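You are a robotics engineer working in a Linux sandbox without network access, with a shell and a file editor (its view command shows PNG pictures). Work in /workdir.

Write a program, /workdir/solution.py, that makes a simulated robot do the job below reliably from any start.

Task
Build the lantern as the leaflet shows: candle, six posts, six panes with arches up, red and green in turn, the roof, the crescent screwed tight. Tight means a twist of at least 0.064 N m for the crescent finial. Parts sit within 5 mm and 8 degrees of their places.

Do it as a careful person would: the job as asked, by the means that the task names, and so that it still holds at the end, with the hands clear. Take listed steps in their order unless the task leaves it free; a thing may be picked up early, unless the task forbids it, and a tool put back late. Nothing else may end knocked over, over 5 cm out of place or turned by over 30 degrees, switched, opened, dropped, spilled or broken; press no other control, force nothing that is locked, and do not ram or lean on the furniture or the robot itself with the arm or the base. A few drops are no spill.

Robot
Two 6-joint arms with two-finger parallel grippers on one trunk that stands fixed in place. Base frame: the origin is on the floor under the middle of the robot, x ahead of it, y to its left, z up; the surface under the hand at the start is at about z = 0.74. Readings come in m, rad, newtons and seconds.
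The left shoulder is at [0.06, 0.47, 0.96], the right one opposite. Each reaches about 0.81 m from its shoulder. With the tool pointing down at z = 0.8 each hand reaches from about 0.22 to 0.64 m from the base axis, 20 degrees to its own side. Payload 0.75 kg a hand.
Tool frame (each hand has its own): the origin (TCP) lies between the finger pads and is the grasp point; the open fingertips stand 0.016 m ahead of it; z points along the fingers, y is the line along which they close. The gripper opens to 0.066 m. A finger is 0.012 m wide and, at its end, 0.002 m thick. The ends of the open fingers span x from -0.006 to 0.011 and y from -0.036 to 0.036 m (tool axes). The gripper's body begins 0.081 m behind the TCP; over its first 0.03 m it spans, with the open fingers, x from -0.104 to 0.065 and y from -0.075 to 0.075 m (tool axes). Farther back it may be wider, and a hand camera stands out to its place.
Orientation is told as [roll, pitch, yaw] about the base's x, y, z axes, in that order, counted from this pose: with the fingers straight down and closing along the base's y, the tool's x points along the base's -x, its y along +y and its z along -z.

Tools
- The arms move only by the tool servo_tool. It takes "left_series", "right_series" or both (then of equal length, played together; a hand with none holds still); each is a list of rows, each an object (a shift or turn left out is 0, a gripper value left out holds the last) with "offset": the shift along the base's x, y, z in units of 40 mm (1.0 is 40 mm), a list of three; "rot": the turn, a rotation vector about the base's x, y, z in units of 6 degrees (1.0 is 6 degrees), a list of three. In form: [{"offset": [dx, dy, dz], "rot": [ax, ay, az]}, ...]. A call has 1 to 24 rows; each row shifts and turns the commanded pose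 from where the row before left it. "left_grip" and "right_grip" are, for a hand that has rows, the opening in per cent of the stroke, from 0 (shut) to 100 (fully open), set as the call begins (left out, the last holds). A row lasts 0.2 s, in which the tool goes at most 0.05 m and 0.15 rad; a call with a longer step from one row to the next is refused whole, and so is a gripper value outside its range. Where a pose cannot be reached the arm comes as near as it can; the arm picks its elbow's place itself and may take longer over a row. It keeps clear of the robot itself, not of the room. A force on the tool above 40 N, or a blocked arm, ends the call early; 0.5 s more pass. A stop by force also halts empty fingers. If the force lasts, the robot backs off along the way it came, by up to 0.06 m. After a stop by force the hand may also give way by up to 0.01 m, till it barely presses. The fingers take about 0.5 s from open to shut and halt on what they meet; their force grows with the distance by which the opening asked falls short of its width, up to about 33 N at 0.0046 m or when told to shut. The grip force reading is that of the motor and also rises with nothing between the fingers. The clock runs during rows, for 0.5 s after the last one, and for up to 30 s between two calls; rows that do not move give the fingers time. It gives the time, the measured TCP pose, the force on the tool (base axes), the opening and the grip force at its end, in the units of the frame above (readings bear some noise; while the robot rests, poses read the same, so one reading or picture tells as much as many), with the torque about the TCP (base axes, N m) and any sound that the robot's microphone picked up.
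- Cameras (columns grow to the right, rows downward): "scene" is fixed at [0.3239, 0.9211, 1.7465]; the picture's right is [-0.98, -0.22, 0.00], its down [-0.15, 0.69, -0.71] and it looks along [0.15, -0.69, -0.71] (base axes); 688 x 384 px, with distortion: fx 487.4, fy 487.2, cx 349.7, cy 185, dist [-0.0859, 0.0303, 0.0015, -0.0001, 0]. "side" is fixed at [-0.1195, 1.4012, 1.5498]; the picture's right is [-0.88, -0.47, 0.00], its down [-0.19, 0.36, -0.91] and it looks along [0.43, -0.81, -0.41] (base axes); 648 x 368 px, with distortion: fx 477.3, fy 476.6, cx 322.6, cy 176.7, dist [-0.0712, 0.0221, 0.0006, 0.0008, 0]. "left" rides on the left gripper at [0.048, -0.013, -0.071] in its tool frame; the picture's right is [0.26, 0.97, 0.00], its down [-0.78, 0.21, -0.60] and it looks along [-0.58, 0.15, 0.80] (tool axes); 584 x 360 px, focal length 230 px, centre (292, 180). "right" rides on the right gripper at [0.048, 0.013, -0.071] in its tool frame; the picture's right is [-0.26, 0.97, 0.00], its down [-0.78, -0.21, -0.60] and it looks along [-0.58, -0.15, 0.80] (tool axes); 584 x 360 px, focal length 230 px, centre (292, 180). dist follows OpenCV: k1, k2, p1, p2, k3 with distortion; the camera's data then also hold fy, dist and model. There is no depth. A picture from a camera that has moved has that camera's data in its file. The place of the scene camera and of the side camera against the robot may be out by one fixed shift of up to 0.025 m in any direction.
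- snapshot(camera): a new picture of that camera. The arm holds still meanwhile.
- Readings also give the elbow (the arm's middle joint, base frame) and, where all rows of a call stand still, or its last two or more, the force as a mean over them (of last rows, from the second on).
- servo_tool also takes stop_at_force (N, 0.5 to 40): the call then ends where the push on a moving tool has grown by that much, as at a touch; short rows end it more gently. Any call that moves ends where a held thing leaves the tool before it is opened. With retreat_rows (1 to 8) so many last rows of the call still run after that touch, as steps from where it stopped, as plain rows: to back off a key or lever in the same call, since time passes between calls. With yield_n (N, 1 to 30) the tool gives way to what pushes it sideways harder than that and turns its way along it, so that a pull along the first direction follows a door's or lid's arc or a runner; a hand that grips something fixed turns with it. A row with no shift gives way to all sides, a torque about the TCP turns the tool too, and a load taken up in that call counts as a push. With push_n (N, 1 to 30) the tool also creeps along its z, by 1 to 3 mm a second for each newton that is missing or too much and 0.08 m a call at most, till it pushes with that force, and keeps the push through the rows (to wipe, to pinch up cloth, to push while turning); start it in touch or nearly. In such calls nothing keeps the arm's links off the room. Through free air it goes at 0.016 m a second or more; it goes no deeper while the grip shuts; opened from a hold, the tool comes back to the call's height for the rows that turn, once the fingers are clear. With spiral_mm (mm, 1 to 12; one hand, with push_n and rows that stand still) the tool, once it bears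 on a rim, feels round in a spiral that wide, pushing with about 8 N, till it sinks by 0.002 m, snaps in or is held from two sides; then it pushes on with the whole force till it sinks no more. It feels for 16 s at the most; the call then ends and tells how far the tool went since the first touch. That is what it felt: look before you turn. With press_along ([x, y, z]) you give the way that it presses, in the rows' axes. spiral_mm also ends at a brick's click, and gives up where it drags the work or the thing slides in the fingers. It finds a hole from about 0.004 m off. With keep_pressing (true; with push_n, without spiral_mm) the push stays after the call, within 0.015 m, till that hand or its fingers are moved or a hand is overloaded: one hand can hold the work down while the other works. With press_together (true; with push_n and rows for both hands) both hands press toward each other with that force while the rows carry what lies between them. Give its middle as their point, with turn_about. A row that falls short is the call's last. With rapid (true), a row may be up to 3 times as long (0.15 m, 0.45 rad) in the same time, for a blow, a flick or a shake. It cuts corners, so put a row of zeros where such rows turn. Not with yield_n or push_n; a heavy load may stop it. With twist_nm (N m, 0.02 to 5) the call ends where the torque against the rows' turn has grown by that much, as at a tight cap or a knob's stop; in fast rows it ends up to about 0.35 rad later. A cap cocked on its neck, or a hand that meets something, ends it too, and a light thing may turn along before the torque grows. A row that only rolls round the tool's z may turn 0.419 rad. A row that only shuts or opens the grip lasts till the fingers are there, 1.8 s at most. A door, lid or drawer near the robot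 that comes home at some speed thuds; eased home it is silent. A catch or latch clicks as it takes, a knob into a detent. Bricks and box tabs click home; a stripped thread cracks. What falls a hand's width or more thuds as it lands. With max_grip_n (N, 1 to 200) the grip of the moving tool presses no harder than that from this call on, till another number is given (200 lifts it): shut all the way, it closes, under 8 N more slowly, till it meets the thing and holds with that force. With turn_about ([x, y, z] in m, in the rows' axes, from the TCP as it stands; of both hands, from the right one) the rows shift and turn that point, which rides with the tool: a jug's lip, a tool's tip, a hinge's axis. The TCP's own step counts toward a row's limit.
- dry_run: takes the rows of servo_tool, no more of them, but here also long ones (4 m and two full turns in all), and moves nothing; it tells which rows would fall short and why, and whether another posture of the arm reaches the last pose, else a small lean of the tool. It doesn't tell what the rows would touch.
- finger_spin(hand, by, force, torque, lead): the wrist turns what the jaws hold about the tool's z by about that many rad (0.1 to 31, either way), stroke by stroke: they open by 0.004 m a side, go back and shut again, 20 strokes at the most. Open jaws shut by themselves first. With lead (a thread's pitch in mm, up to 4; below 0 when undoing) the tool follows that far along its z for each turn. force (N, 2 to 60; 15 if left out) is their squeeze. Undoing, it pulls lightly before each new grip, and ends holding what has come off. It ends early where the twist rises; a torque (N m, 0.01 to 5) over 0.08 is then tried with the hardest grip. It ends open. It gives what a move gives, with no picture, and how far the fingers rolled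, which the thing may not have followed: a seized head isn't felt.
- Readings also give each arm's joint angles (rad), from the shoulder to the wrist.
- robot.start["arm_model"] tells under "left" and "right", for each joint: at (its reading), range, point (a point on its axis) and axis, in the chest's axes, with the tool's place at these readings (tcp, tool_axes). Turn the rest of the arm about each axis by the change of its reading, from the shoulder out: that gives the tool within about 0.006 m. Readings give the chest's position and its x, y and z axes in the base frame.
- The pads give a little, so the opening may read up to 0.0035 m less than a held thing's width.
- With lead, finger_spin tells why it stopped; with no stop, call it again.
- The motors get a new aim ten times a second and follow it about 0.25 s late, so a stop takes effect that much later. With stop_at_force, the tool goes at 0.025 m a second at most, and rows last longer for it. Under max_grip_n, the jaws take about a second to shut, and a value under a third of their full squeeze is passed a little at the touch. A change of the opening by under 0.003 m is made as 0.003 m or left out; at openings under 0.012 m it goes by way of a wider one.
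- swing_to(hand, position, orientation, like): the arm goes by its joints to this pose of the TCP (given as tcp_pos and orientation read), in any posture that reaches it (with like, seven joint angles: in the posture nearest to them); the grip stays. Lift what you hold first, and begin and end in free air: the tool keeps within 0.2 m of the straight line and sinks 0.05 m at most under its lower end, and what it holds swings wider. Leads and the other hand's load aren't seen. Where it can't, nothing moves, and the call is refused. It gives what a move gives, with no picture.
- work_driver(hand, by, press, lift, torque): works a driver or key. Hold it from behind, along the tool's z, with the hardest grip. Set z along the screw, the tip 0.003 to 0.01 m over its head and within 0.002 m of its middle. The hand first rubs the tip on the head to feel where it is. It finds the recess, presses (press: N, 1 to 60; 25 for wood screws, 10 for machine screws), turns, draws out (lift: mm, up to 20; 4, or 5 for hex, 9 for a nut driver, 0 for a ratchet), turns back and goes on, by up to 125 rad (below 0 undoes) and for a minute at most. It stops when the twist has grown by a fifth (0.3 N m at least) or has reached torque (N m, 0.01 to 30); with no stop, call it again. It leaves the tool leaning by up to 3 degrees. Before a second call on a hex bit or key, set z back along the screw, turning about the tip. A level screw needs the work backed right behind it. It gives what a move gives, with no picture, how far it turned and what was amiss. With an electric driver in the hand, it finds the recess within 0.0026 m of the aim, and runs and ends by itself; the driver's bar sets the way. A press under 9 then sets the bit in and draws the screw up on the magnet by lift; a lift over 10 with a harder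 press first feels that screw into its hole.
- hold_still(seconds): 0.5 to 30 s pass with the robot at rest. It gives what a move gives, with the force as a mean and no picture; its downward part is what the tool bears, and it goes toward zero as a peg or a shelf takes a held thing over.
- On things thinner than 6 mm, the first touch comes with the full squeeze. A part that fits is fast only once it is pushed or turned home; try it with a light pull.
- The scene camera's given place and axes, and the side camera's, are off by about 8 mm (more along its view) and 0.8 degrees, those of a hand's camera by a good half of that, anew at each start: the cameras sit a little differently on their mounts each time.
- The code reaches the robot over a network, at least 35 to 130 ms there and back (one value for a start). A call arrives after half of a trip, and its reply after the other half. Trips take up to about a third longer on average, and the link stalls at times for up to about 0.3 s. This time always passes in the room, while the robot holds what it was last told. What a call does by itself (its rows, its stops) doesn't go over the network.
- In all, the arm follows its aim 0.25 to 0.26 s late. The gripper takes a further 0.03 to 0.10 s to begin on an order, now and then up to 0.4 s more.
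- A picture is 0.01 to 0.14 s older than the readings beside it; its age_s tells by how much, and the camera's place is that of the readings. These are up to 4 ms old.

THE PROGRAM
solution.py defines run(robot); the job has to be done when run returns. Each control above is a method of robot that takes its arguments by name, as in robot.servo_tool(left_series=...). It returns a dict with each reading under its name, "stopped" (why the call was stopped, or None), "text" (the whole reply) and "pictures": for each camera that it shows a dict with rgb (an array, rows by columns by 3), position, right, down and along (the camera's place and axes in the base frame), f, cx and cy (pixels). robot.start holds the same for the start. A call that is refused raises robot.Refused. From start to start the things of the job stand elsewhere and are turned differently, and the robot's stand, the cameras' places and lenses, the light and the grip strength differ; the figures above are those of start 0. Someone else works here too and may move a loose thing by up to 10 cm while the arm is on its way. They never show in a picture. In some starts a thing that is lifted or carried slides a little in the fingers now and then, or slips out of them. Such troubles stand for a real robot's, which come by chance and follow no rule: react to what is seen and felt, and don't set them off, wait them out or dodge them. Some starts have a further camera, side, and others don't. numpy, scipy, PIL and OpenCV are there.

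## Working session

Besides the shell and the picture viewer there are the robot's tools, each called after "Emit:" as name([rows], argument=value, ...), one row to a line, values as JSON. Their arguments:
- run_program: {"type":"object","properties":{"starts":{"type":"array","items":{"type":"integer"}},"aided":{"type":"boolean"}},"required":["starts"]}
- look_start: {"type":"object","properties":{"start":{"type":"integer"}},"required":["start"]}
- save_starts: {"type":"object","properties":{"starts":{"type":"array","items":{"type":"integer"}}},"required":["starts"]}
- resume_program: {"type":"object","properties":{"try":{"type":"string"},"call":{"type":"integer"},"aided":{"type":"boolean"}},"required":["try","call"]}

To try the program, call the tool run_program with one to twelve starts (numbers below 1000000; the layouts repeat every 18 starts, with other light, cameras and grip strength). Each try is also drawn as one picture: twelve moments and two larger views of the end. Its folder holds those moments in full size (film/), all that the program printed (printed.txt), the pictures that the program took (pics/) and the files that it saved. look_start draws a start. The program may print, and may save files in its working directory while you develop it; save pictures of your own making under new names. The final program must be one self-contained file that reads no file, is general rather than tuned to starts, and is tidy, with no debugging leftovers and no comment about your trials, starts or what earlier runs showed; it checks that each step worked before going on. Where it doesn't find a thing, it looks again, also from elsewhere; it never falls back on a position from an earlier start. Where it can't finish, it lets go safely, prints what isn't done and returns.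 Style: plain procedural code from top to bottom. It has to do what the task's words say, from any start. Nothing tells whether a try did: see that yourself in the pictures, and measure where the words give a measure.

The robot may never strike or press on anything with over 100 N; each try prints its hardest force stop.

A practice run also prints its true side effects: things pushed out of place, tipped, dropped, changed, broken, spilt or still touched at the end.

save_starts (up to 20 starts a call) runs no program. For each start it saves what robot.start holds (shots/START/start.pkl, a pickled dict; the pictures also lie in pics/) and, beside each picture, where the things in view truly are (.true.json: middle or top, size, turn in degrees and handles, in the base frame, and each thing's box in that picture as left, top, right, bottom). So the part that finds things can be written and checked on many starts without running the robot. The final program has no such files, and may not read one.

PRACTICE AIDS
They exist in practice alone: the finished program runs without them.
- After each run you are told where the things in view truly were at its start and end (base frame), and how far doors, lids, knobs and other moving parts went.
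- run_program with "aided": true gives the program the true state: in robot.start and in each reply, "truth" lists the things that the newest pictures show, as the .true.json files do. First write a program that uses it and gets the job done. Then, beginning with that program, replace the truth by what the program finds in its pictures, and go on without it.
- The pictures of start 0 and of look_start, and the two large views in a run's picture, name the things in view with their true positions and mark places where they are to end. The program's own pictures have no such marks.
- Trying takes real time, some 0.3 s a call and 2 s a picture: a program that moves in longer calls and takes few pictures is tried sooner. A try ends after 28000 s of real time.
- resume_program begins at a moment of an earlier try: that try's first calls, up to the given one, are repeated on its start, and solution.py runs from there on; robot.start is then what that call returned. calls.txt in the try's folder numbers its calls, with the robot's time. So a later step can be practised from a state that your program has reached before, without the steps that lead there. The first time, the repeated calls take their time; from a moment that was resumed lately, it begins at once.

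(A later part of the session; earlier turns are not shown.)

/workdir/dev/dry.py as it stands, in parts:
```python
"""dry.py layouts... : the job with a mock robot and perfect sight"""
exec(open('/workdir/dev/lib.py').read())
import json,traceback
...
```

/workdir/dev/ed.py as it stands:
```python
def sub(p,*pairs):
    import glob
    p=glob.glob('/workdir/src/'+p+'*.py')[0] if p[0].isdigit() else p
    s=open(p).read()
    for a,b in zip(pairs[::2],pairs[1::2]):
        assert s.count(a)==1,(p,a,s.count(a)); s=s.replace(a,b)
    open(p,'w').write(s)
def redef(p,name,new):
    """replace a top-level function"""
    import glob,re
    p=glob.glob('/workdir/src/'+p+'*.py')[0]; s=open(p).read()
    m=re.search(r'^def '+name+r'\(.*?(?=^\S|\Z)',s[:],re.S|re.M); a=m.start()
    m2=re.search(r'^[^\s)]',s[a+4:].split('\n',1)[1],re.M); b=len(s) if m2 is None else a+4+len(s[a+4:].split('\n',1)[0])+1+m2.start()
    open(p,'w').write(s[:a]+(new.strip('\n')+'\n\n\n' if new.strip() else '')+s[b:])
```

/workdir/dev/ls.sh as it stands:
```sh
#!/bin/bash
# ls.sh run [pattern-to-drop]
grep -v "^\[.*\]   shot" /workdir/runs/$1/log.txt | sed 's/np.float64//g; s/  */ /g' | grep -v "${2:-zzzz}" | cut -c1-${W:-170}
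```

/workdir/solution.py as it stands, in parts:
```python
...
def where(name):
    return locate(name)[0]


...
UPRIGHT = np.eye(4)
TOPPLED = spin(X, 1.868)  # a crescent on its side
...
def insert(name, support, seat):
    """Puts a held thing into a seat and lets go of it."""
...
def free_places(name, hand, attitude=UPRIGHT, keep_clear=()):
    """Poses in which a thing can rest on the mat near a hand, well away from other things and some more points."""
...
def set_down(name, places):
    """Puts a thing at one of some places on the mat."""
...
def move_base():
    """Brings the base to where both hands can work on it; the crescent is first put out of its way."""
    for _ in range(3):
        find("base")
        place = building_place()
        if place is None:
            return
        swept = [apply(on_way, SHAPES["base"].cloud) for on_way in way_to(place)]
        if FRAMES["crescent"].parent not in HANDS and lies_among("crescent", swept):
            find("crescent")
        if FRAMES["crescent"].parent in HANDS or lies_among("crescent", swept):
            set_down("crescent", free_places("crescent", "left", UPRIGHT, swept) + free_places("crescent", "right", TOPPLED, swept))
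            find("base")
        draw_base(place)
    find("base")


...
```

View /workdir/runs/046_start240/film.png

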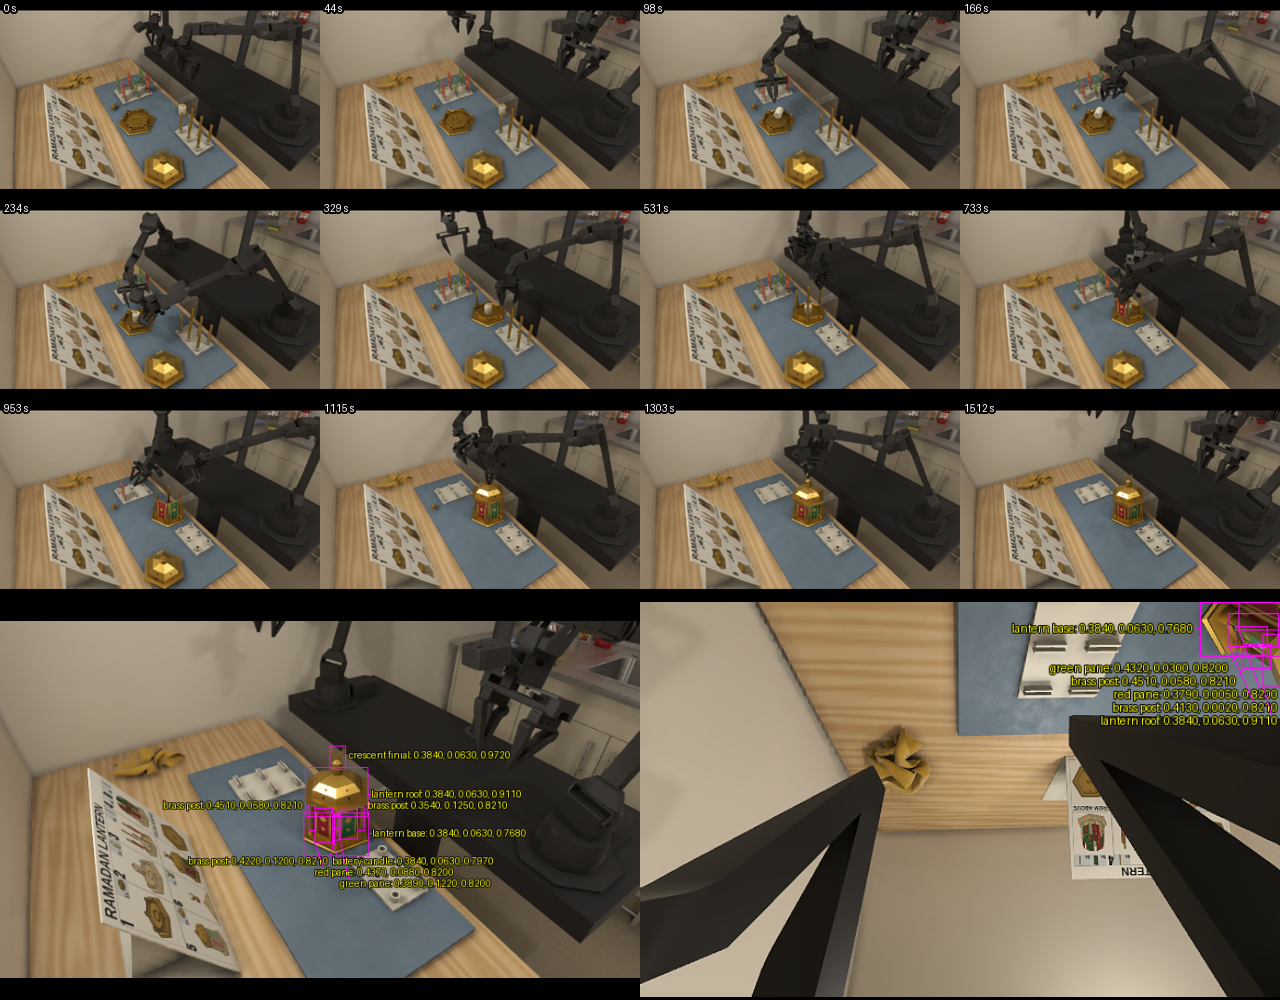

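```bash
cd /workdir; W=200 dev/ls.sh 042_start230 | grep -n "crescent" | head -12; V=1 timeout 60 python3 dev/dry.py 14 2>&1 | grep -A12 "building place" | head -16 | cut -c1-250
```

```text
7:[ 50.7 c28] detect crescent 0.81
33:[ 117.9 c70] endings crescent {'left': [0.0, 0.32, 0.32], 'right': []}
34:[ 117.9 c71] pick crescent left lean 0.2 [ 0.43 0.43 19.35] [-0.99 0.89 1.15 0.04 0.94 -0.22]
35:[ 136.1 c79] at grip crescent [ 0.89 0.18 2.55 -0.73 5.76 1.57]
39:[ 144.2 c86] LOST crescent
41:[ 181.9 c103] fallen crescent [0.75 0.59 0.56 0.55] [0.76 0.76 0.76 0.69]
42:[ 181.9 c103] fallen crescent [0.76 0.59 0.55 0.54] [0.77 0.77 0.76 0.14]
43:[ 181.9 c103] fallen crescent [0.76 0.58 0.55 0.54] [0.77 0.78 0.76 0.16]
44:[ 181.9 c103] found crescent [380.76 -2.36 783.09] [-0.02 -0. 1. ]
45:[ 181.9 c103] TRUE crescent [373. -5. 779.] 0
48:[ 207.1 c110] endings crescent {'left': [0.0, 0.32, 0.32], 'right': []}
49:[ 207.1 c111] pick crescent left lean 0.22 [-0.43 -0.43 19.35] [-0.99 0.86 1.21 0.07 0.89 -0.32]
```

```bash
cd /workdir; (V=1 timeout 45 python3 -u dev/dry.py 14 > /tmp/a.txt 2>&1); grep -A8 "building place" /tmp/a.txt | cut -c1-250;  W=200 dev/ls.sh 042_start230 | sed -n 30,56p
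```

```text
  [66] building place [396.  96. 752.] [np.float64(0.503), np.float64(0.658)]
  [73] endings crescent {'left': [0.0, 0.32, 0.32], 'right': [0.02, 0.03, 0.06]}
  [73] pick crescent left lean 0.19634954084936387 [ 0.4  0.4 19.4] [-1.01  0.88  1.17  0.05  0.9  -0.24]
  [83] at grip crescent [ 0.5 -0.2  2.9  0.9  0.   0.3]
  [84] gripped 25.1 26.4
  [86] handover crescent [  6.2 -10.7   7.6] [-0.64  0.2   1.68 -1.02  0.87 -0.1 ] [ 0.98  0.4   1.28  0.21  0.66 -0.44]
  [98] at grip crescent [-0.1  0.1 -0.  -0.7 -0.3 -1. ]
  [99] gripped 25.1 26.4
  [122] base grip left [-0.84  1.02  0.83 -0.    1.29  1.27]
[ 110.2 c66] CHECKPOINT candle call 66
[ 113.0 c68] base at [(0.636), (0.66)]
[ 113.0 c68] building place [396. 96. 756.3] [(0.503), (0.658)]
[ 117.9 c70] endings crescent {'left': [0.0, 0.32, 0.32], 'right': []}
[ 117.9 c71] pick crescent left lean 0.2 [ 0.43 0.43 19.35] [-0.99 0.89 1.15 0.04 0.94 -0.22]
[ 136.1 c79] at grip crescent [ 0.89 0.18 2.55 -0.73 5.76 1.57]
[ 137.0 c80] gripped 25.4 26.4
[ 138.6 c83] STOPPED servo_tool stopped in row 6 (left hand): the held thing left the tool; the commanded pose is now the measured one
[ 142.4 c84] TROUBLE move_base stopped in row 6 (left hand): the held thing left the tool; the commanded pose is now the measured one
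[ 144.2 c86] LOST crescent
[ 146.9 c88] CHECKPOINT search30 call 88
[ 181.9 c103] fallen crescent [0.75 0.59 0.56 0.55] [0.76 0.76 0.76 0.69]
[ 181.9 c103] fallen crescent [0.76 0.59 0.55 0.54] [0.77 0.77 0.76 0.14]
[ 181.9 c103] fallen crescent [0.76 0.58 0.55 0.54] [0.77 0.78 0.76 0.16]
[ 181.9 c103] found crescent [380.76 -2.36 783.09] [-0.02 -0. 1. ]
[ 181.9 c103] TRUE crescent [373. -5. 779.] 0
[ 207.1 c109] base at [(0.635), (0.659)]
[ 207.1 c109] building place [396. 96. 755.43] [(0.503), (0.658)]
[ 207.1 c110] endings crescent {'left': [0.0, 0.32, 0.32], 'right': []}
[ 207.1 c111] pick crescent left lean 0.22 [-0.43 -0.43 19.35] [-0.99 0.86 1.21 0.07 0.89 -0.32]
[ 228.9 c118] at grip crescent [-0.44 1.38 2.19 -3.17 -4.64 0.58]
[ 229.8 c119] gripped 25.4 26.4
[ 252.1 c131] base grip left [-0.86 0.91 1.11 -0.11 0.76 0.26]
[ 256.9 c135] at grip base [-0.43 0.69 -1.01 -1.18 1.13 -2.71]
[ 257.9 c136] gripped 9.5 9.3
[ 260.0 c138] drawn [-3.71 1.36 0.78] [-1.77 -4.4 4.02 0.48 10.1 -9.5 ] [16.5, -18.0, -9.3]
[ 261.2 c139] drawn [-3.1 -2.44 0.9 ] [ -5.26 -4.11 0.3 -3.95 16.83 -17.95] [19.6, -18.6, -10.3]
```

```bash
cd /workdir; cat > /tmp/e.py <<'E'
import sys; sys.path.insert(0,'/workdir/dev')
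from ed import *
sub('80','''            set_down("crescent", free_places("crescent", "left", UPRIGHT, swept) + free_places("crescent", "right", TOPPLED, swept))''',
'''            hand, attitude = ("left", UPRIGHT) if where("crescent")[2, 2] > 0.9 else ("right", TOPPLED)
            set_down("crescent", free_places("crescent", hand, attitude, swept))''')
E
python3 /tmp/e.py; (timeout 500 python3 dev/dry.py 10 > /tmp/a.txt 2>&1 & timeout 500 python3 dev/dry.py 14 > /tmp/b.txt 2>&1; wait); cat /tmp/a.txt /tmp/b.txt; python3 dev/strip.py; cp solution.py tmp/solution_047.py; cp -r src tmp/src_047
```

```text
10 cpu 94 sim 683 shots 209 | caL0.4 e1.2 | [0.503, 0.595, 0.03] crL0.0 | poL0.2 e1.1 poL0.2 e1.2 poL0.0 e1.2 poL0.0 e1.3 poL0.0 e1.6 poL0.0 e1.6 | paL0.4 e1.6 paR1.0 > e1.8 paR0.4 e1.0 paR0.4 e1.3 paR0.2 e1.2 paR0.2 e1.2 | roL0.2 e1.4 | crL0.0 thread | |
14 cpu 91 sim 721 shots 214 | caL0.6 e1.3 | [0.503, 0.658, 0.11] crL0.2 | poL0.2 e1.1 poL0.2 e1.2 poL0.2 e1.4 poL0.0 e1.4 poL0.0 e1.5 poL0.0 e1.6 | paR1.0 > e1.6 paR1.0 > e1.8 paR0.6 e0.9 paR0.6 e0.9 paR0.6 e1.0 paR0.6 e1.0 | roL0.2 e1.4 | crL0.0 thread | |
unused at top: set()
2534 lines; longest 147
```

Emit:
run_program(starts=[245,246,247,248,249,250,251,252,253,254,255,256])

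```text
start 245: the program ran to its end; ended at 1551 s after 1162 calls; force stops 0; side effects: none; picture: runs/047_start245/film.png
truly, at the start (base frame, m): lantern base middle [0.591, 0.056, 0.768], turned -2.0 degrees; battery candle middle [0.376, 0.158, 0.785], turned 103.0 degrees; brass post middle [0.395, 0.39, 0.817], turned -90.0 degrees; red pane middle [0.428, -0.098, 0.816], turned -90.0 degrees; brass post middle [0.395, 0.33, 0.817], turned -90.0 degrees; green pane middle [0.503, -0.098, 0.816], turned -90.0 degrees; brass post middle [0.395, 0.27, 0.817], turned -90.0 degrees; red pane middle [0.578, -0.097, 0.816], turned -90.0 degrees; brass post middle [0.455, 0.39, 0.817], turned -90.0 degrees; green pane middle [0.428, -0.183, 0.816], turned -90.0 degrees; brass post middle [0.455, 0.33, 0.817], turned -90.0 degrees; red pane middle [0.503, -0.183, 0.816], turned -90.0 degrees; brass post middle [0.455, 0.27, 0.817], turned -90.0 degrees; green pane middle [0.578, -0.182, 0.816], turned -90.0 degrees; lantern roof middle [0.61, 0.286, 0.796], turned 119.0 degrees; crescent finial middle [0.423, -0.004, 0.761], turned 86.0 degrees
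truly, at the end (base frame, m): lantern base middle [0.434, 0.137, 0.768], turned -6.0 degrees; battery candle middle [0.434, 0.137, 0.797], turned -38.0 degrees; brass post middle [0.405, 0.199, 0.821], turned -93.0 degrees; red pane middle [0.428, 0.08, 0.82], turned -6.0 degrees; brass post middle [0.473, 0.192, 0.821], turned -95.0 degrees; green pane middle [0.38, 0.113, 0.82], turned -65.0 degrees; brass post middle [0.501, 0.13, 0.822], turned -98.0 degrees; red pane middle [0.385, 0.171, 0.82], turned -126.0 degrees; brass post middle [0.366, 0.143, 0.821], turned -119.0 degrees; green pane middle [0.481, 0.102, 0.82], turned -125.0 degrees; brass post middle [0.394, 0.081, 0.821], turned 177.0 degrees; red pane middle [0.488, 0.16, 0.82], turned -65.0 degrees; brass post middle [0.462, 0.075, 0.822], turned -98.0 degrees; green pane middle [0.439, 0.194, 0.82], turned -6.0 degrees; lantern roof middle [0.433, 0.138, 0.911], turned 115.0 degrees; crescent finial middle [0.433, 0.138, 0.972], turned -18.0 degrees
The lantern is built.

start 246: the program ran to its end; ended at 2076 s after 834 calls; force stops 0; side effects: none; picture: runs/047_start246/film.png
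truly, at the start (base frame, m): lantern base middle [0.521, 0.031, 0.768], turned -88.0 degrees; battery candle middle [0.384, 0.126, 0.785], turned 83.0 degrees; brass post middle [0.336, 0.315, 0.817], turned -88.0 degrees; red pane middle [0.387, -0.171, 0.816], turned -88.0 degrees; brass post middle [0.338, 0.255, 0.817], turned -88.0 degrees; green pane middle [0.462, -0.169, 0.816], turned -88.0 degrees; brass post middle [0.34, 0.195, 0.817], turned -88.0 degrees; red pane middle [0.537, -0.166, 0.816], turned -88.0 degrees; brass post middle [0.396, 0.317, 0.817], turned -88.0 degrees; green pane middle [0.39, -0.256, 0.816], turned -88.0 degrees; brass post middle [0.398, 0.257, 0.817], turned -88.0 degrees; red pane middle [0.465, -0.254, 0.816], turned -88.0 degrees; brass post middle [0.4, 0.197, 0.817], turned -88.0 degrees; green pane middle [0.54, -0.251, 0.816], turned -88.0 degrees; lantern roof middle [0.566, 0.256, 0.796], turned 155.0 degrees; crescent finial middle [0.473, -0.106, 0.761], turned -30.0 degrees
truly, at the end (base frame, m): lantern base middle [0.367, 0.054, 0.768], turned -69.0 degrees; battery candle middle [0.367, 0.055, 0.798], turned 27.0 degrees; brass post middle [0.076, 0.158, 0.052], turned 39.0 degrees; red pane middle [0.388, -0.171, 0.816], turned -88.0 degrees; brass post middle [0.325, 0.001, 0.821], turned -127.0 degrees; green pane middle [0.463, -0.169, 0.816], turned -88.0 degrees; brass post middle [0.434, 0.044, 0.821], turned -42.0 degrees; red pane middle [0.538, -0.166, 0.816], turned -88.0 degrees; brass post middle [0.3, 0.065, 0.821], turned -127.0 degrees; green pane middle [0.391, -0.256, 0.816], turned -88.0 degrees; brass post middle [0.409, 0.108, 0.821], turned -97.0 degrees; red pane middle [0.466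, -0.254, 0.816], turned -88.0 degrees; brass post middle [0.392, -0.009, 0.821], turned -69.0 degrees; green pane middle [0.541, -0.251, 0.816], turned -88.0 degrees; lantern roof middle [0.566, 0.256, 0.796], turned 155.0 degrees; crescent finial middle [0.473, -0.106, 0.761], turned -30.0 degrees
The lantern is not finished: the post is nowhere to be seen. Not built in: roof, crescent, pane 0, pane 1, post 2, pane 2, pane 3, pane 4, pane 5.

start 247: the program ran to its end; ended at 1323 s after 1017 calls; force stops 0; side effects: none; picture: runs/047_start247/film.png
truly, at the start (base frame, m): lantern base middle [0.528, 0.03, 0.768], turned -91.0 degrees; battery candle middle [0.331, 0.082, 0.785], turned 68.0 degrees; brass post middle [0.36, 0.324, 0.817], turned -91.0 degrees; red pane middle [0.382, -0.164, 0.816], turned -91.0 degrees; brass post middle [0.359, 0.264, 0.817], turned -91.0 degrees; green pane middle [0.457, -0.166, 0.816], turned -91.0 degrees; brass post middle [0.357, 0.204, 0.817], turned -91.0 degrees; red pane middle [0.532, -0.168, 0.816], turned -91.0 degrees; brass post middle [0.42, 0.323, 0.817], turned -91.0 degrees; green pane middle [0.38, -0.249, 0.816], turned -91.0 degrees; brass post middle [0.419, 0.263, 0.817], turned -91.0 degrees; red pane middle [0.455, -0.251, 0.816], turned -91.0 degrees; brass post middle [0.417, 0.203, 0.817], turned -91.0 degrees; green pane middle [0.53, -0.253, 0.816], turned -91.0 degrees; lantern roof middle [0.588, 0.247, 0.796], turned -96.0 degrees; crescent finial middle [0.386, -0.092, 0.761], turned 161.0 degrees
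truly, at the end (base frame, m): lantern base middle [0.376, 0.066, 0.768], turned -69.0 degrees; battery candle middle [0.375, 0.067, 0.798], turned 179.0 degrees; brass post middle [0.309, 0.076, 0.822], turned -129.0 degrees; red pane middle [0.368, 0.01, 0.82], turned -9.0 degrees; brass post middle [0.334, 0.012, 0.821], turned -131.0 degrees; green pane middle [0.421, 0.028, 0.82], turned -129.0 degrees; brass post middle [0.443, 0.056, 0.821], turned -68.0 degrees; red pane middle [0.331, 0.1, 0.82], turned -129.0 degrees; brass post middle [0.351, 0.129, 0.822], turned -99.0 degrees; green pane middle [0.321, 0.045, 0.82], turned -69.0 degrees; brass post middle [0.416, 0.119, 0.822], turned -96.0 degrees; red pane middle [0.431, 0.087, 0.82], turned -69.0 degrees; brass post middle [0.401, 0.002, 0.821], turned -101.0 degrees; green pane middle [0.384, 0.124, 0.82], turned -8.0 degrees; lantern roof middle [0.377, 0.065, 0.911], turned -129.0 degrees; crescent finial middle [0.377, 0.065, 0.972], turned -28.0 degrees
The lantern is built.

start 248: the program ran to its end; ended at 1423 s after 1083 calls; force stops 0; side effects: none; picture: runs/047_start248/film.png
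truly, at the start (base frame, m): lantern base middle [0.497, 0.015, 0.768], turned -1.0 degrees; battery candle middle [0.367, 0.134, 0.785], turned 157.0 degrees; brass post middle [0.359, 0.339, 0.817], turned -91.0 degrees; red pane middle [0.381, -0.149, 0.816], turned -91.0 degrees; brass post middle [0.358, 0.279, 0.817], turned -91.0 degrees; green pane middle [0.456, -0.151, 0.816], turned -91.0 degrees; brass post middle [0.356, 0.219, 0.817], turned -91.0 degrees; red pane middle [0.531, -0.153, 0.816], turned -91.0 degrees; brass post middle [0.419, 0.338, 0.817], turned -91.0 degrees; green pane middle [0.379, -0.234, 0.816], turned -91.0 degrees; brass post middle [0.418, 0.278, 0.817], turned -91.0 degrees; red pane middle [0.454, -0.236, 0.816], turned -91.0 degrees; brass post middle [0.416, 0.218, 0.817], turned -91.0 degrees; green pane middle [0.529, -0.238, 0.816], turned -91.0 degrees; lantern roof middle [0.563, 0.284, 0.796], turned -91.0 degrees; crescent finial middle [0.371, -0.011, 0.779], turned -91.0 degrees
truly, at the end (base frame, m): lantern base middle [0.381, 0.084, 0.768], turned -7.0 degrees; battery candle middle [0.381, 0.084, 0.797], turned 61.0 degrees; brass post middle [0.314, 0.09, 0.822], turned -127.0 degrees; red pane middle [0.333, 0.118, 0.82], turned -127.0 degrees; brass post middle [0.34, 0.029, 0.821], turned -130.0 degrees; green pane middle [0.428, 0.049, 0.82], turned -127.0 degrees; brass post middle [0.408, 0.021, 0.821], turned -123.0 degrees; red pane middle [0.374, 0.025, 0.82], turned 173.0 degrees; brass post middle [0.353, 0.145, 0.822], turned -92.0 degrees; green pane middle [0.327, 0.06, 0.82], turned 113.0 degrees; brass post middle [0.421, 0.139, 0.821], turned -90.0 degrees; red pane middle [0.435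, 0.107, 0.82], turned -66.0 degrees; brass post middle [0.449, 0.076, 0.821], turned -91.0 degrees; lantern roof middle [0.381, 0.085, 0.911], turned -127.0 degrees; crescent finial middle [0.381, 0.085, 0.972], turned -25.0 degrees; white post holder middle [0.388, 0.278, 0.765], turned -91.0 degrees
The lantern is built.

start 249: the program ran to its end; ended at 1332 s after 975 calls; force stops 0; side effects: none; picture: runs/047_start249/film.png
truly, at the start (base frame, m): lantern base middle [0.506, 0.007, 0.768], turned -22.0 degrees; battery candle middle [0.341, 0.101, 0.785], turned 35.0 degrees; brass post middle [0.342, 0.307, 0.817], turned -90.0 degrees; red pane middle [0.373, -0.18, 0.816], turned -90.0 degrees; brass post middle [0.342, 0.247, 0.817], turned -90.0 degrees; green pane middle [0.448, -0.181, 0.816], turned -90.0 degrees; brass post middle [0.341, 0.187, 0.817], turned -90.0 degrees; red pane middle [0.523, -0.181, 0.816], turned -90.0 degrees; brass post middle [0.402, 0.307, 0.817], turned -90.0 degrees; green pane middle [0.373, -0.265, 0.816], turned -90.0 degrees; brass post middle [0.402, 0.247, 0.817], turned -90.0 degrees; red pane middle [0.448, -0.266, 0.816], turned -90.0 degrees; brass post middle [0.401, 0.187, 0.817], turned -90.0 degrees; green pane middle [0.523, -0.266, 0.816], turned -90.0 degrees; lantern roof middle [0.569, 0.255, 0.796], turned -132.0 degrees; crescent finial middle [0.347, -0.097, 0.761], turned 144.0 degrees
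truly, at the end (base frame, m): lantern base middle [0.365, 0.038, 0.768], turned -15.0 degrees; battery candle middle [0.365, 0.039, 0.797], turned -55.0 degrees; brass post middle [0.3, 0.054, 0.822], turned -97.0 degrees; red pane middle [0.323, 0.079, 0.82], turned -134.0 degrees; brass post middle [0.317, -0.01, 0.821], turned -136.0 degrees; green pane middle [0.407, -0.004, 0.82], turned -135.0 degrees; brass post middle [0.43, 0.022, 0.822], turned -142.0 degrees; red pane middle [0.351, -0.019, 0.82], turned 166.0 degrees; brass post middle [0.347, 0.103, 0.822], turned -103.0 degrees; green pane middle [0.381, 0.095, 0.82], turned -15.0 degrees; brass post middle [0.413, 0.087, 0.822], turned -95.0 degrees; red pane middle [0.422, 0.054, 0.82], turned -75.0 degrees; brass post middle [0.384, -0.026, 0.822], turned -126.0 degrees; green pane middle [0.311, 0.024, 0.82], turned -75.0 degrees; lantern roof middle [0.366, 0.038, 0.911], turned -136.0 degrees; crescent finial middle [0.366, 0.038, 0.972], turned -29.0 degrees
The lantern is built.

start 250: the program ran to its end; ended at 1264 s after 968 calls; force stops 0; side effects: none; picture: runs/047_start250/film.png
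truly, at the start (base frame, m): lantern base middle [0.504, -0.021, 0.768], turned -146.0 degrees; battery candle middle [0.332, 0.062, 0.785], turned 95.0 degrees; brass post middle [0.289, 0.286, 0.817], turned -89.0 degrees; red pane middle [0.333, -0.201, 0.816], turned -89.0 degrees; brass post middle [0.29, 0.226, 0.817], turned -89.0 degrees; green pane middle [0.408, -0.199, 0.816], turned -89.0 degrees; brass post middle [0.291, 0.166, 0.817], turned -89.0 degrees; red pane middle [0.482, -0.198, 0.816], turned -89.0 degrees; brass post middle [0.349, 0.287, 0.817], turned -89.0 degrees; green pane middle [0.334, -0.286, 0.816], turned -89.0 degrees; brass post middle [0.35, 0.227, 0.817], turned -89.0 degrees; red pane middle [0.409, -0.284, 0.816], turned -89.0 degrees; brass post middle [0.351, 0.167, 0.817], turned -89.0 degrees; green pane middle [0.484, -0.282, 0.816], turned -89.0 degrees; lantern roof middle [0.511, 0.277, 0.796], turned -151.0 degrees; crescent finial middle [0.542, -0.18, 0.761], turned -3.0 degrees
truly, at the end (base frame, m): lantern base middle [0.319, 0.035, 0.768], turned -123.0 degrees; battery candle middle [0.319, 0.036, 0.797], turned 61.0 degrees; brass post middle [0.251, 0.038, 0.821], turned -125.0 degrees; red pane middle [0.371, 0.062, 0.82], turned 117.0 degrees; brass post middle [0.284, -0.022, 0.822], turned -125.0 degrees; green pane middle [0.367, 0.004, 0.82], turned -123.0 degrees; brass post middle [0.386, 0.034, 0.822], turned -92.0 degrees; red pane middle [0.269, 0.067, 0.82], turned -123.0 degrees; brass post middle [0.287, 0.094, 0.822], turned -119.0 degrees; green pane middle [0.321, 0.094, 0.82], turned -2.0 degrees; brass post middle [0.355, 0.093, 0.822], turned -117.0 degrees; red pane middle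 [0.317, -0.023, 0.82], turned 177.0 degrees; brass post middle [0.35, -0.025, 0.821], turned -156.0 degrees; green pane middle [0.266, 0.009, 0.82], turned -62.0 degrees; lantern roof middle [0.319, 0.035, 0.911], turned 176.0 degrees; crescent finial middle [0.319, 0.035, 0.972], turned -30.0 degrees
The lantern is built.

start 251: the program ran to its end; ended at 1521 s after 1134 calls; force stops 0; side effects: none; picture: runs/047_start251/film.png
truly, at the start (base frame, m): lantern base middle [0.589, 0.039, 0.768], turned -93.0 degrees; battery candle middle [0.365, 0.075, 0.785], turned -57.0 degrees; brass post middle [0.407, 0.321, 0.817], turned -92.0 degrees; red pane middle [0.424, -0.167, 0.816], turned -92.0 degrees; brass post middle [0.405, 0.261, 0.817], turned -92.0 degrees; green pane middle [0.499, -0.169, 0.816], turned -92.0 degrees; brass post middle [0.403, 0.201, 0.817], turned -92.0 degrees; red pane middle [0.574, -0.172, 0.816], turned -92.0 degrees; brass post middle [0.467, 0.319, 0.817], turned -92.0 degrees; green pane middle [0.421, -0.252, 0.816], turned -92.0 degrees; brass post middle [0.465, 0.259, 0.817], turned -92.0 degrees; red pane middle [0.496, -0.254, 0.816], turned -92.0 degrees; brass post middle [0.463, 0.199, 0.817], turned -92.0 degrees; green pane middle [0.571, -0.257, 0.816], turned -92.0 degrees; lantern roof middle [0.629, 0.341, 0.796], turned 2.0 degrees; crescent finial middle [0.479, -0.098, 0.761], turned 153.0 degrees
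truly, at the end (base frame, m): lantern base middle [0.419, 0.077, 0.768], turned -64.0 degrees; battery candle middle [0.418, 0.077, 0.798], turned -135.0 degrees; brass post middle [0.351, 0.081, 0.821], turned -122.0 degrees; red pane middle [0.37, 0.109, 0.82], turned -124.0 degrees; brass post middle [0.382, 0.02, 0.822], turned -114.0 degrees; green pane middle [0.468, 0.044, 0.82], turned -124.0 degrees; brass post middle [0.485, 0.073, 0.822], turned -122.0 degrees; red pane middle [0.415, 0.018, 0.82], turned 176.0 degrees; brass post middle [0.389, 0.138, 0.821], turned -92.0 degrees; green pane middle [0.423, 0.136, 0.82], turned -4.0 degrees; brass post middle [0.457, 0.133, 0.821], turned -94.0 degrees; red pane middle [0.472, 0.102, 0.82], turned -64.0 degrees; brass post middle [0.448, 0.016, 0.822], turned -102.0 degrees; green pane middle [0.366, 0.051, 0.82], turned -64.0 degrees; lantern roof middle [0.418, 0.077, 0.911], turned -65.0 degrees; crescent finial middle [0.418, 0.077, 0.972], turned -25.0 degrees
The lantern is built.

start 252: the program ran to its end; ended at 1306 s after 993 calls; force stops 0; side effects: none; picture: runs/047_start252/film.png
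truly, at the start (base frame, m): lantern base middle [0.56, 0.064, 0.768], turned -80.0 degrees; battery candle middle [0.387, 0.159, 0.785], turned -122.0 degrees; brass post middle [0.406, 0.338, 0.817], turned -91.0 degrees; red pane middle [0.435, -0.15, 0.816], turned -91.0 degrees; brass post middle [0.405, 0.278, 0.817], turned -91.0 degrees; green pane middle [0.51, -0.15, 0.816], turned -91.0 degrees; brass post middle [0.405, 0.218, 0.817], turned -91.0 degrees; red pane middle [0.585, -0.151, 0.816], turned -91.0 degrees; brass post middle [0.466, 0.338, 0.817], turned -91.0 degrees; green pane middle [0.434, -0.235, 0.816], turned -91.0 degrees; brass post middle [0.465, 0.278, 0.817], turned -91.0 degrees; red pane middle [0.509, -0.235, 0.816], turned -91.0 degrees; brass post middle [0.465, 0.218, 0.817], turned -91.0 degrees; green pane middle [0.584, -0.236, 0.816], turned -91.0 degrees; lantern roof middle [0.611, 0.302, 0.796], turned 69.0 degrees; crescent finial middle [0.411, -0.042, 0.761], turned -140.0 degrees
truly, at the end (base frame, m): lantern base middle [0.427, 0.088, 0.768], turned -66.0 degrees; battery candle middle [0.427, 0.088, 0.797], turned 158.0 degrees; brass post middle [0.359, 0.095, 0.822], turned -121.0 degrees; red pane middle [0.379, 0.122, 0.82], turned -126.0 degrees; brass post middle [0.387, 0.033, 0.821], turned -115.0 degrees; green pane middle [0.475, 0.054, 0.82], turned -126.0 degrees; brass post middle [0.494, 0.082, 0.822], turned -120.0 degrees; red pane middle [0.421, 0.03, 0.82], turned 174.0 degrees; brass post middle [0.399, 0.149, 0.822], turned -102.0 degrees; green pane middle [0.432, 0.147, 0.82], turned -6.0 degrees; brass post middle [0.466, 0.144, 0.821], turned -92.0 degrees; red pane middle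 [0.48, 0.112, 0.82], turned -66.0 degrees; brass post middle [0.455, 0.026, 0.821], turned -125.0 degrees; green pane middle [0.373, 0.064, 0.82], turned -66.0 degrees; lantern roof middle [0.428, 0.087, 0.911], turned 54.0 degrees; crescent finial middle [0.428, 0.087, 0.972], turned -23.0 degrees
The lantern is built.

start 253: the program ran to its end; ended at 1355 s after 1058 calls; force stops 0; side effects: none; picture: runs/047_start253/film.png
truly, at the start (base frame, m): lantern base middle [0.533, 0.114, 0.768], turned -93.0 degrees; battery candle middle [0.349, 0.169, 0.785], turned -36.0 degrees; brass post middle [0.371, 0.412, 0.817], turned -93.0 degrees; red pane middle [0.382, -0.077, 0.816], turned -93.0 degrees; brass post middle [0.368, 0.352, 0.817], turned -93.0 degrees; green pane middle [0.457, -0.08, 0.816], turned -93.0 degrees; brass post middle [0.366, 0.292, 0.817], turned -93.0 degrees; red pane middle [0.532, -0.084, 0.816], turned -93.0 degrees; brass post middle [0.431, 0.409, 0.817], turned -93.0 degrees; green pane middle [0.379, -0.162, 0.816], turned -93.0 degrees; brass post middle [0.428, 0.349, 0.817], turned -93.0 degrees; red pane middle [0.454, -0.165, 0.816], turned -93.0 degrees; brass post middle [0.425, 0.289, 0.817], turned -93.0 degrees; green pane middle [0.528, -0.168, 0.816], turned -93.0 degrees; lantern roof middle [0.568, 0.461, 0.796], turned -20.0 degrees; crescent finial middle [0.585, -0.048, 0.761], turned -117.0 degrees
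truly, at the end (base frame, m): lantern base middle [0.401, 0.108, 0.768], turned -93.0 degrees; battery candle middle [0.4, 0.108, 0.797], turned 50.0 degrees; brass post middle [0.344, 0.144, 0.821], turned -147.0 degrees; red pane middle [0.434, 0.157, 0.82], turned -32.0 degrees; brass post middle [0.341, 0.076, 0.821], turned -122.0 degrees; green pane middle [0.369, 0.059, 0.82], turned -33.0 degrees; brass post middle [0.398, 0.04, 0.821], turned -126.0 degrees; red pane middle [0.428, 0.056, 0.82], turned -153.0 degrees; brass post middle [0.404, 0.176, 0.821], turned -125.0 degrees; green pane middle [0.46, 0.105, 0.82], turned -93.0 degrees; brass post middle [0.462, 0.14, 0.821], turned -93.0 degrees; red pane middle [0.342, 0.111, 0.82], turned -93.0 degrees; brass post middle [0.459, 0.072, 0.821], turned -88.0 degrees; green pane middle [0.375, 0.161, 0.82], turned 27.0 degrees; lantern roof middle [0.401, 0.107, 0.911], turned -93.0 degrees; crescent finial middle [0.401, 0.107, 0.972], turned -21.0 degrees
The lantern is built.

start 254: the program ran to its end; ended at 1248 s after 987 calls; force stops 0; side effects: none; picture: runs/047_start254/film.png
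truly, at the start (base frame, m): lantern base middle [0.546, 0.086, 0.768], turned -87.0 degrees; battery candle middle [0.328, 0.202, 0.785], turned 64.0 degrees; brass post middle [0.311, 0.401, 0.817], turned -92.0 degrees; red pane middle [0.326, -0.087, 0.816], turned -92.0 degrees; brass post middle [0.309, 0.341, 0.817], turned -92.0 degrees; green pane middle [0.401, -0.09, 0.816], turned -92.0 degrees; brass post middle [0.306, 0.281, 0.817], turned -92.0 degrees; red pane middle [0.476, -0.093, 0.816], turned -92.0 degrees; brass post middle [0.371, 0.399, 0.817], turned -92.0 degrees; green pane middle [0.323, -0.172, 0.816], turned -92.0 degrees; brass post middle [0.369, 0.339, 0.817], turned -92.0 degrees; red pane middle [0.397, -0.175, 0.816], turned -92.0 degrees; brass post middle [0.366, 0.279, 0.817], turned -92.0 degrees; green pane middle [0.472, -0.178, 0.816], turned -92.0 degrees; lantern roof middle [0.505, 0.394, 0.796], turned 70.0 degrees; crescent finial middle [0.577, -0.133, 0.761], turned -154.0 degrees
truly, at the end (base frame, m): lantern base middle [0.337, 0.051, 0.768], turned -70.0 degrees; battery candle middle [0.338, 0.051, 0.798], turned 8.0 degrees; brass post middle [0.313, 0.115, 0.821], turned -134.0 degrees; red pane middle [0.392, 0.072, 0.82], turned -70.0 degrees; brass post middle [0.381, 0.103, 0.821], turned -100.0 degrees; green pane middle [0.348, 0.109, 0.82], turned -10.0 degrees; brass post middle [0.403, 0.041, 0.822], turned -103.0 degrees; red pane middle [0.292, 0.089, 0.82], turned -130.0 degrees; brass post middle [0.271, 0.062, 0.822], turned -165.0 degrees; green pane middle [0.381, 0.013, 0.82], turned -130.0 degrees; brass post middle [0.293, -0.001, 0.821], turned -130.0 degrees; red pane middle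 [0.327, -0.006, 0.82], turned 170.0 degrees; brass post middle [0.36, -0.013, 0.822], turned -130.0 degrees; green pane middle [0.282, 0.032, 0.82], turned -70.0 degrees; lantern roof middle [0.336, 0.051, 0.911], turned 49.0 degrees; crescent finial middle [0.336, 0.051, 0.972], turned -30.0 degrees
The lantern is built.

start 255: the program ran to its end; ended at 1430 s after 1055 calls; force stops 0; side effects: none; picture: runs/047_start255/film.png
truly, at the start (base frame, m): lantern base middle [0.483, -0.008, 0.768], turned -91.0 degrees; battery candle middle [0.309, 0.048, 0.785], turned 37.0 degrees; brass post middle [0.312, 0.284, 0.817], turned -91.0 degrees; red pane middle [0.339, -0.203, 0.816], turned -91.0 degrees; brass post middle [0.311, 0.224, 0.817], turned -91.0 degrees; green pane middle [0.414, -0.204, 0.816], turned -91.0 degrees; brass post middle [0.31, 0.164, 0.817], turned -91.0 degrees; red pane middle [0.489, -0.205, 0.816], turned -91.0 degrees; brass post middle [0.372, 0.284, 0.817], turned -91.0 degrees; green pane middle [0.338, -0.288, 0.816], turned -91.0 degrees; brass post middle [0.371, 0.224, 0.817], turned -91.0 degrees; red pane middle [0.413, -0.289, 0.816], turned -91.0 degrees; brass post middle [0.37, 0.164, 0.817], turned -91.0 degrees; green pane middle [0.488, -0.29, 0.816], turned -91.0 degrees; lantern roof middle [0.544, 0.173, 0.796], turned -180.0 degrees; crescent finial middle [0.412, -0.135, 0.761], turned 14.0 degrees
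truly, at the end (base frame, m): lantern base middle [0.34, 0.023, 0.768], turned -72.0 degrees; battery candle middle [0.339, 0.023, 0.797], turned -35.0 degrees; brass post middle [0.319, 0.087, 0.822], turned -132.0 degrees; red pane middle [0.396, 0.04, 0.82], turned 108.0 degrees; brass post middle [0.385, 0.074, 0.821], turned -73.0 degrees; green pane middle [0.383, -0.017, 0.82], turned -132.0 degrees; brass post middle [0.406, 0.009, 0.822], turned -37.0 degrees; red pane middle [0.296, 0.063, 0.82], turned -132.0 degrees; brass post middle [0.273, 0.037, 0.821], turned -127.0 degrees; green pane middle [0.352, 0.08, 0.82], turned -12.0 degrees; brass post middle [0.294, -0.028, 0.821], turned -131.0 degrees; red pane middle [0.326, -0.034, 0.82], turned 168.0 degrees; brass post middle [0.36, -0.041, 0.822], turned -65.0 degrees; green pane middle [0.283, 0.005, 0.82], turned -73.0 degrees; lantern roof middle [0.339, 0.024, 0.911], turned 168.0 degrees; crescent finial middle [0.339, 0.024, 0.972], turned -33.0 degrees
The lantern is built.

start 256: the program ran to its end; ended at 1293 s after 994 calls; force stops 0; side effects: none; picture: runs/047_start256/film.png
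truly, at the start (base frame, m): lantern base middle [0.551, 0.004, 0.768], turned 154.0 degrees; battery candle middle [0.382, 0.102, 0.785], turned 132.0 degrees; brass post middle [0.335, 0.327, 0.817], turned -90.0 degrees; red pane middle [0.367, -0.16, 0.816], turned -90.0 degrees; brass post middle [0.335, 0.267, 0.817], turned -90.0 degrees; green pane middle [0.442, -0.16, 0.816], turned -90.0 degrees; brass post middle [0.334, 0.207, 0.817], turned -90.0 degrees; red pane middle [0.517, -0.16, 0.816], turned -90.0 degrees; brass post middle [0.395, 0.327, 0.817], turned -90.0 degrees; green pane middle [0.367, -0.245, 0.816], turned -90.0 degrees; brass post middle [0.395, 0.267, 0.817], turned -90.0 degrees; red pane middle [0.442, -0.245, 0.816], turned -90.0 degrees; brass post middle [0.394, 0.207, 0.817], turned -90.0 degrees; green pane middle [0.517, -0.245, 0.816], turned -90.0 degrees; lantern roof middle [0.537, 0.334, 0.796], turned -78.0 degrees; crescent finial middle [0.353, -0.07, 0.761], turned -177.0 degrees
truly, at the end (base frame, m): lantern base middle [0.375, 0.066, 0.768], turned 168.0 degrees; battery candle middle [0.376, 0.066, 0.798], turned 74.0 degrees; brass post middle [0.354, 0.13, 0.822], turned -101.0 degrees; red pane middle [0.331, 0.106, 0.82], turned 49.0 degrees; brass post middle [0.42, 0.116, 0.822], turned -92.0 degrees; green pane middle [0.419, 0.027, 0.82], turned -132.0 degrees; brass post middle [0.44, 0.054, 0.822], turned -101.0 degrees; red pane middle [0.362, 0.008, 0.82], turned 168.0 degrees; brass post middle [0.309, 0.079, 0.822], turned -131.0 degrees; green pane middle [0.318, 0.048, 0.82], turned -72.0 degrees; brass post middle [0.329, 0.015, 0.821], turned -100.0 degrees; red pane middle [0.431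, 0.084, 0.82], turned -72.0 degrees; brass post middle [0.396, 0.001, 0.821], turned -134.0 degrees; green pane middle [0.386, 0.124, 0.82], turned -12.0 degrees; lantern roof middle [0.375, 0.064, 0.911], turned -133.0 degrees; crescent finial middle [0.375, 0.064, 0.972], turned -27.0 degrees
The lantern is built.
```

```bash
cd /workdir; ls runs/047_start246 runs/047_start246/film; ls runs/047_start246/pics | wc -l; grep -n -i "stop\|left the\|thud\|sound" runs/047_start246/calls.txt | head; sed -n 1,5p runs/047_start246/calls.txt | cut -c1-200; for s in 245 247 248 249 250 251 252 253 254 255 256; do echo $s $(grep -c swing_to runs/047_start$s/calls.txt); done; grep -n swing_to runs/047_start246/calls.txt | cut -c1-120
```

```text
runs/047_start246:
calls.txt
film
film.png
pics
printed.txt
solution.py

runs/047_start246/film:
00_0s.png
01_50s.png
02_108s.png
03_197s.png
04_280s.png
05_436s.png
06_604s.png
07_953s.png
08_1131s.png
09_1426s.png
10_1693s.png
11_2076s.png
518
1 1.6 s swing_to
2 3.1 s swing_to
3 5.7 s servo_tool
4 5.8 s snapshot
5 10.0 s servo_tool
245 2
247 2
248 2
249 2
250 2
251 3
252 2
253 2
254 2
255 2
256 3
1:1 1.6 s swing_to
2:2 3.1 s swing_to
```

View /workdir/runs/047_start246/film.png

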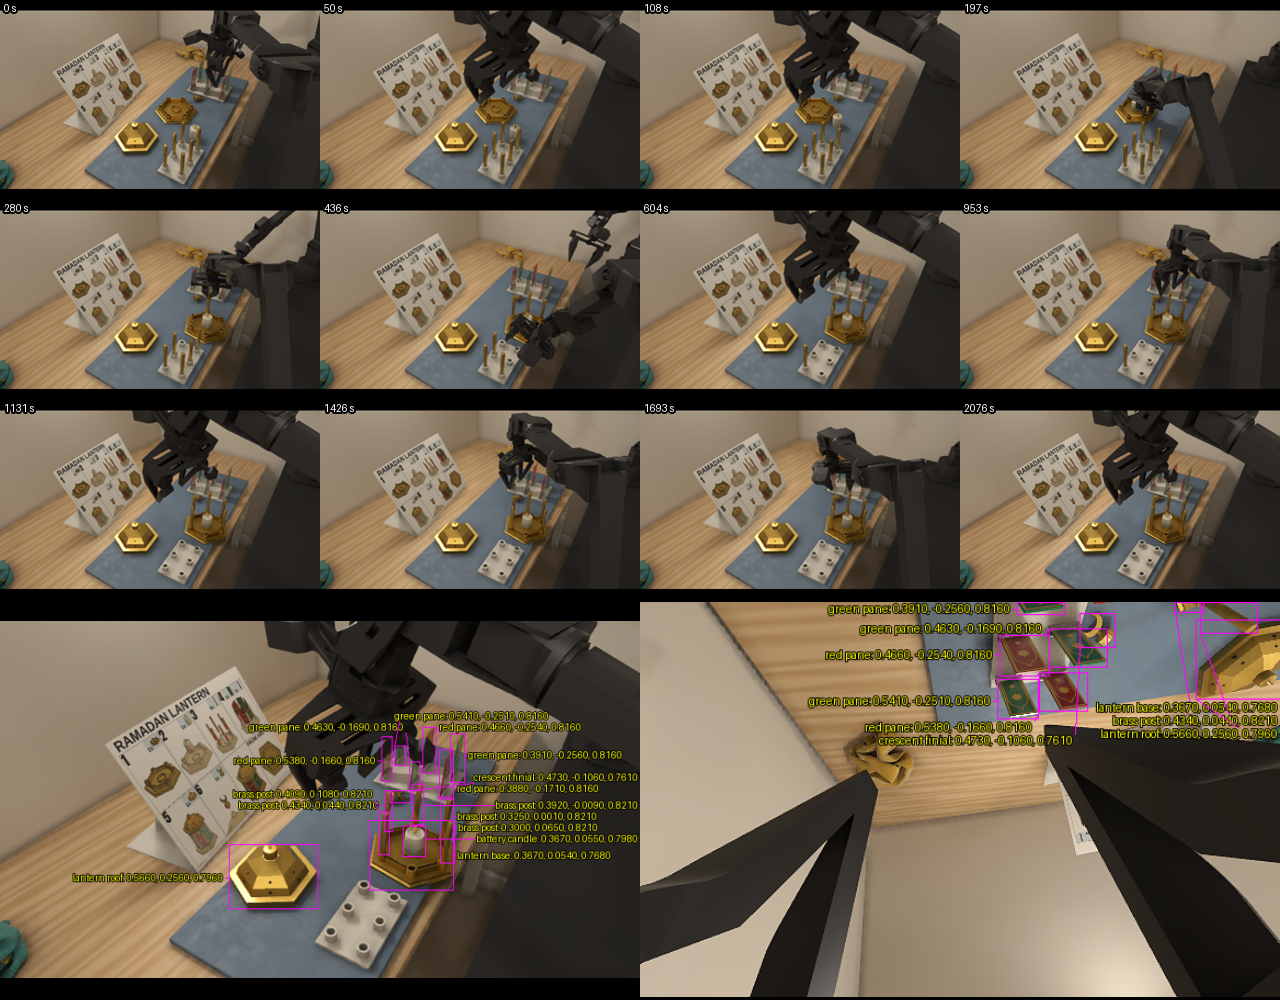

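```bash
cd /workdir/runs/047_start246; awk '$2>425 && $2<620' calls.txt | tr '\n' ';' | sed 's/ s / /g; s/servo_tool/sv/g; s/snapshot/SNAP/g'; echo; ls pics | grep png | tr '\n' ' ' | cut -c1-2500; cat pics/070_*.json | cut -c1-600
```

```text
284 432.9 sv;285 435.9 sv;286 435.9 SNAP;287 442.3 sv;288 445.9 sv;289 445.9 SNAP;290 447.2 sv;291 448.1 sv;292 449.5 sv;293 450.5 sv;294 451.4 sv;295 452.8 sv;296 452.9 SNAP;297 455.8 sv;298 455.9 SNAP;299 458.7 sv;300 458.8 SNAP;301 459.9 sv;302 460.8 sv;303 460.9 SNAP;304 461.1 SNAP;305 462.2 sv;306 463.2 sv;307 464.2 sv;308 465.1 sv;309 466.1 sv;310 467.1 sv;311 468.1 sv;312 469.4 sv;313 469.5 SNAP;314 469.7 SNAP;315 470.8 sv;316 471.8 sv;317 473.6 sv;318 473.6 SNAP;319 473.8 SNAP;320 479.2 sv;321 479.3 SNAP;322 482.5 sv;323 482.6 SNAP;324 483.8 sv;325 485.2 sv;326 486.2 sv;327 487.5 sv;328 487.6 SNAP;329 491.4 sv;330 494.5 sv;331 494.6 SNAP;332 499.5 sv;333 499.6 SNAP;334 500.7 sv;335 501.6 sv;336 501.7 SNAP;337 501.9 SNAP;338 503.1 SNAP;339 504.2 sv;340 505.2 sv;341 506.2 sv;342 507.2 sv;343 508.1 sv;344 509.1 sv;345 510.1 sv;346 511.3 sv;347 512.2 sv;348 513.6 sv;349 513.7 SNAP;350 513.9 SNAP;351 515.0 sv;352 516.0 sv;353 517.2 sv;354 518.1 sv;355 518.2 SNAP;356 518.4 SNAP;357 519.5 SNAP;358 520.6 sv;359 521.5 sv;360 522.5 sv;361 523.5 sv;362 524.4 sv;363 525.5 sv;364 526.5 sv;365 527.4 sv;366 528.8 sv;367 528.9 SNAP;368 529.1 SNAP;369 530.2 sv;370 531.4 sv;371 532.3 sv;372 533.3 sv;373 533.4 SNAP;374 533.6 SNAP;375 534.7 sv;376 535.7 sv;377 536.7 sv;378 537.5 SNAP;379 538.6 sv;380 539.6 sv;381 540.5 sv;382 541.9 sv;383 542.0 SNAP;384 542.2 SNAP;385 543.3 sv;386 544.6 sv;387 545.6 sv;388 546.6 sv;389 546.6 SNAP;390 546.9 SNAP;391 548.0 sv;392 548.7 SNAP;393 549.8 sv;394 550.8 sv;395 551.7 sv;396 552.7 sv;397 553.7 sv;398 554.6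 sv;399 555.6 sv;400 556.6 sv;401 557.5 sv;402 558.5 sv;403 559.5 sv;404 560.4 sv;405 562.0 sv;406 562.0 SNAP;407 562.3 SNAP;408 563.4 sv;409 564.4 sv;410 566.0 sv;411 566.1 SNAP;412 566.3 SNAP;413 570.8 sv;414 570.9 SNAP;415 575.5 sv;416 575.6 SNAP;417 576.3 SNAP;418 580.4 sv;419 580.4 SNAP;420 584.2 sv;421 588.7 sv;422 588.8 SNAP;423 590.4 sv;424 595.9 sv;425 597.7 sv;426 597.7 SNAP;427 603.5 sv;428 604.7 sv;429 609.2 sv;430 609.2 SNAP;431 614.2 sv;432 617.7 sv;433 617.8 SNAP;
000_left.png 000_right.png 000_scene.png 000_side.png 005_left.png 007_left.png 010_left.png 013_left.png 015_left.png 018_left.png 021_right.png 024_right.png 027_right.png 030_right.png 032_right.png 035_right.png 039_left.png 041_left.png 042_left.png 045_left.png 047_left.png 053_right.png 058_left.png 062_right.png 066_left.png 070_left.png 072_left.png 078_left.png 081_left.png 083_right.png 086_left.png 087_right.png 106_left.png 107_right.png 111_right.png 112_left.png 115_left.png 118_left.png 147_left.png 149_left.png 153_left.png 156_left.png 162_left.png 164_left.png 166_right.png 170_left.png 171_right.png 185_left.png 186_right.png 191_right.png 192_left.png 195_left.png 199_left.png 204_left.png 206_left.png 207_right.png 210_left.png 211_right.png 238_left.png 239_right.png 244_left.png 245_right.png 254_left.png 255_right.png 260_right.png 261_left.png 264_left.png 268_left.png 274_left.png 277_left.png 280_right.png 283_left.png 284_right.png 292_left.png 293_right.png 298_left.png 299_right.png 305_right.png 312_left.png 313_right.png 317_right.png 318_left.png 322_left.png 325_left.png 332_left.png 334_left.png 336_right.png 340_left.png 341_right.png 350_left.png 351_right.png 355_right.png 356_left.png 358_left.png 360_left.png 366_left.png 369_left.png 371_right.png 374_left.png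 375_right.png 376_right.png 388_left.png 389_right.png 394_left.png 395_right.png 396_right.png 406_left.png 407_right.png 412_left.png 413_right.png 417_right.png 423_left.png 424_right.png 429_left.png 430_right.png 432_right.png 446_left.png 447_right.png 451_right.png 452_left.png 455_left.png 457_left.png 458_left.png 460_left.png 463_right.png 467_right.png 472_left.png 475_right.png 479_left.png 483_left.png 486_right.png 489_left.png 494_left.png 497_right.png 501_left.png 504_left.png 507_left.png 510_left.png 513_left.png 517_right.png 520_left.png 524_left.png 528_right.png 531_left.png 537_left.png 540_right.png 543_left.png 546_right.png 550_left.png 555_left.png 557_left.png 560_left.png 564_right.png 568_left.png 572_left.png 575_left.png 578_left.png 581_left.png 583_left.png 587_right.png 590_left.png 593_left.png 596_left.png 598_left.png 601_left.png 603_left.png 605_left.png 610_left.png 612_left.png 614_right.png 617_left.png 618_right.png 619_right.png 627_left.png 628_right.png 632_right.png 633_left.png 636_left.png 640_right.png 645_left.png 648_right.png 651_left.png 654_left.png 657_right.png 661_left.png 666_left.png 668_left.png 6
{"position": [0.4013, 0.1299, 0.9349], "right": [0.7825, 0.6206, 0.0491], "down": [0.4563, -0.6254, 0.633], "along": [0.4235, -0.4729, -0.7727], "f": 229.5, "cx": 292.0, "cy": 180.0, "age_s": 0.087}
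```

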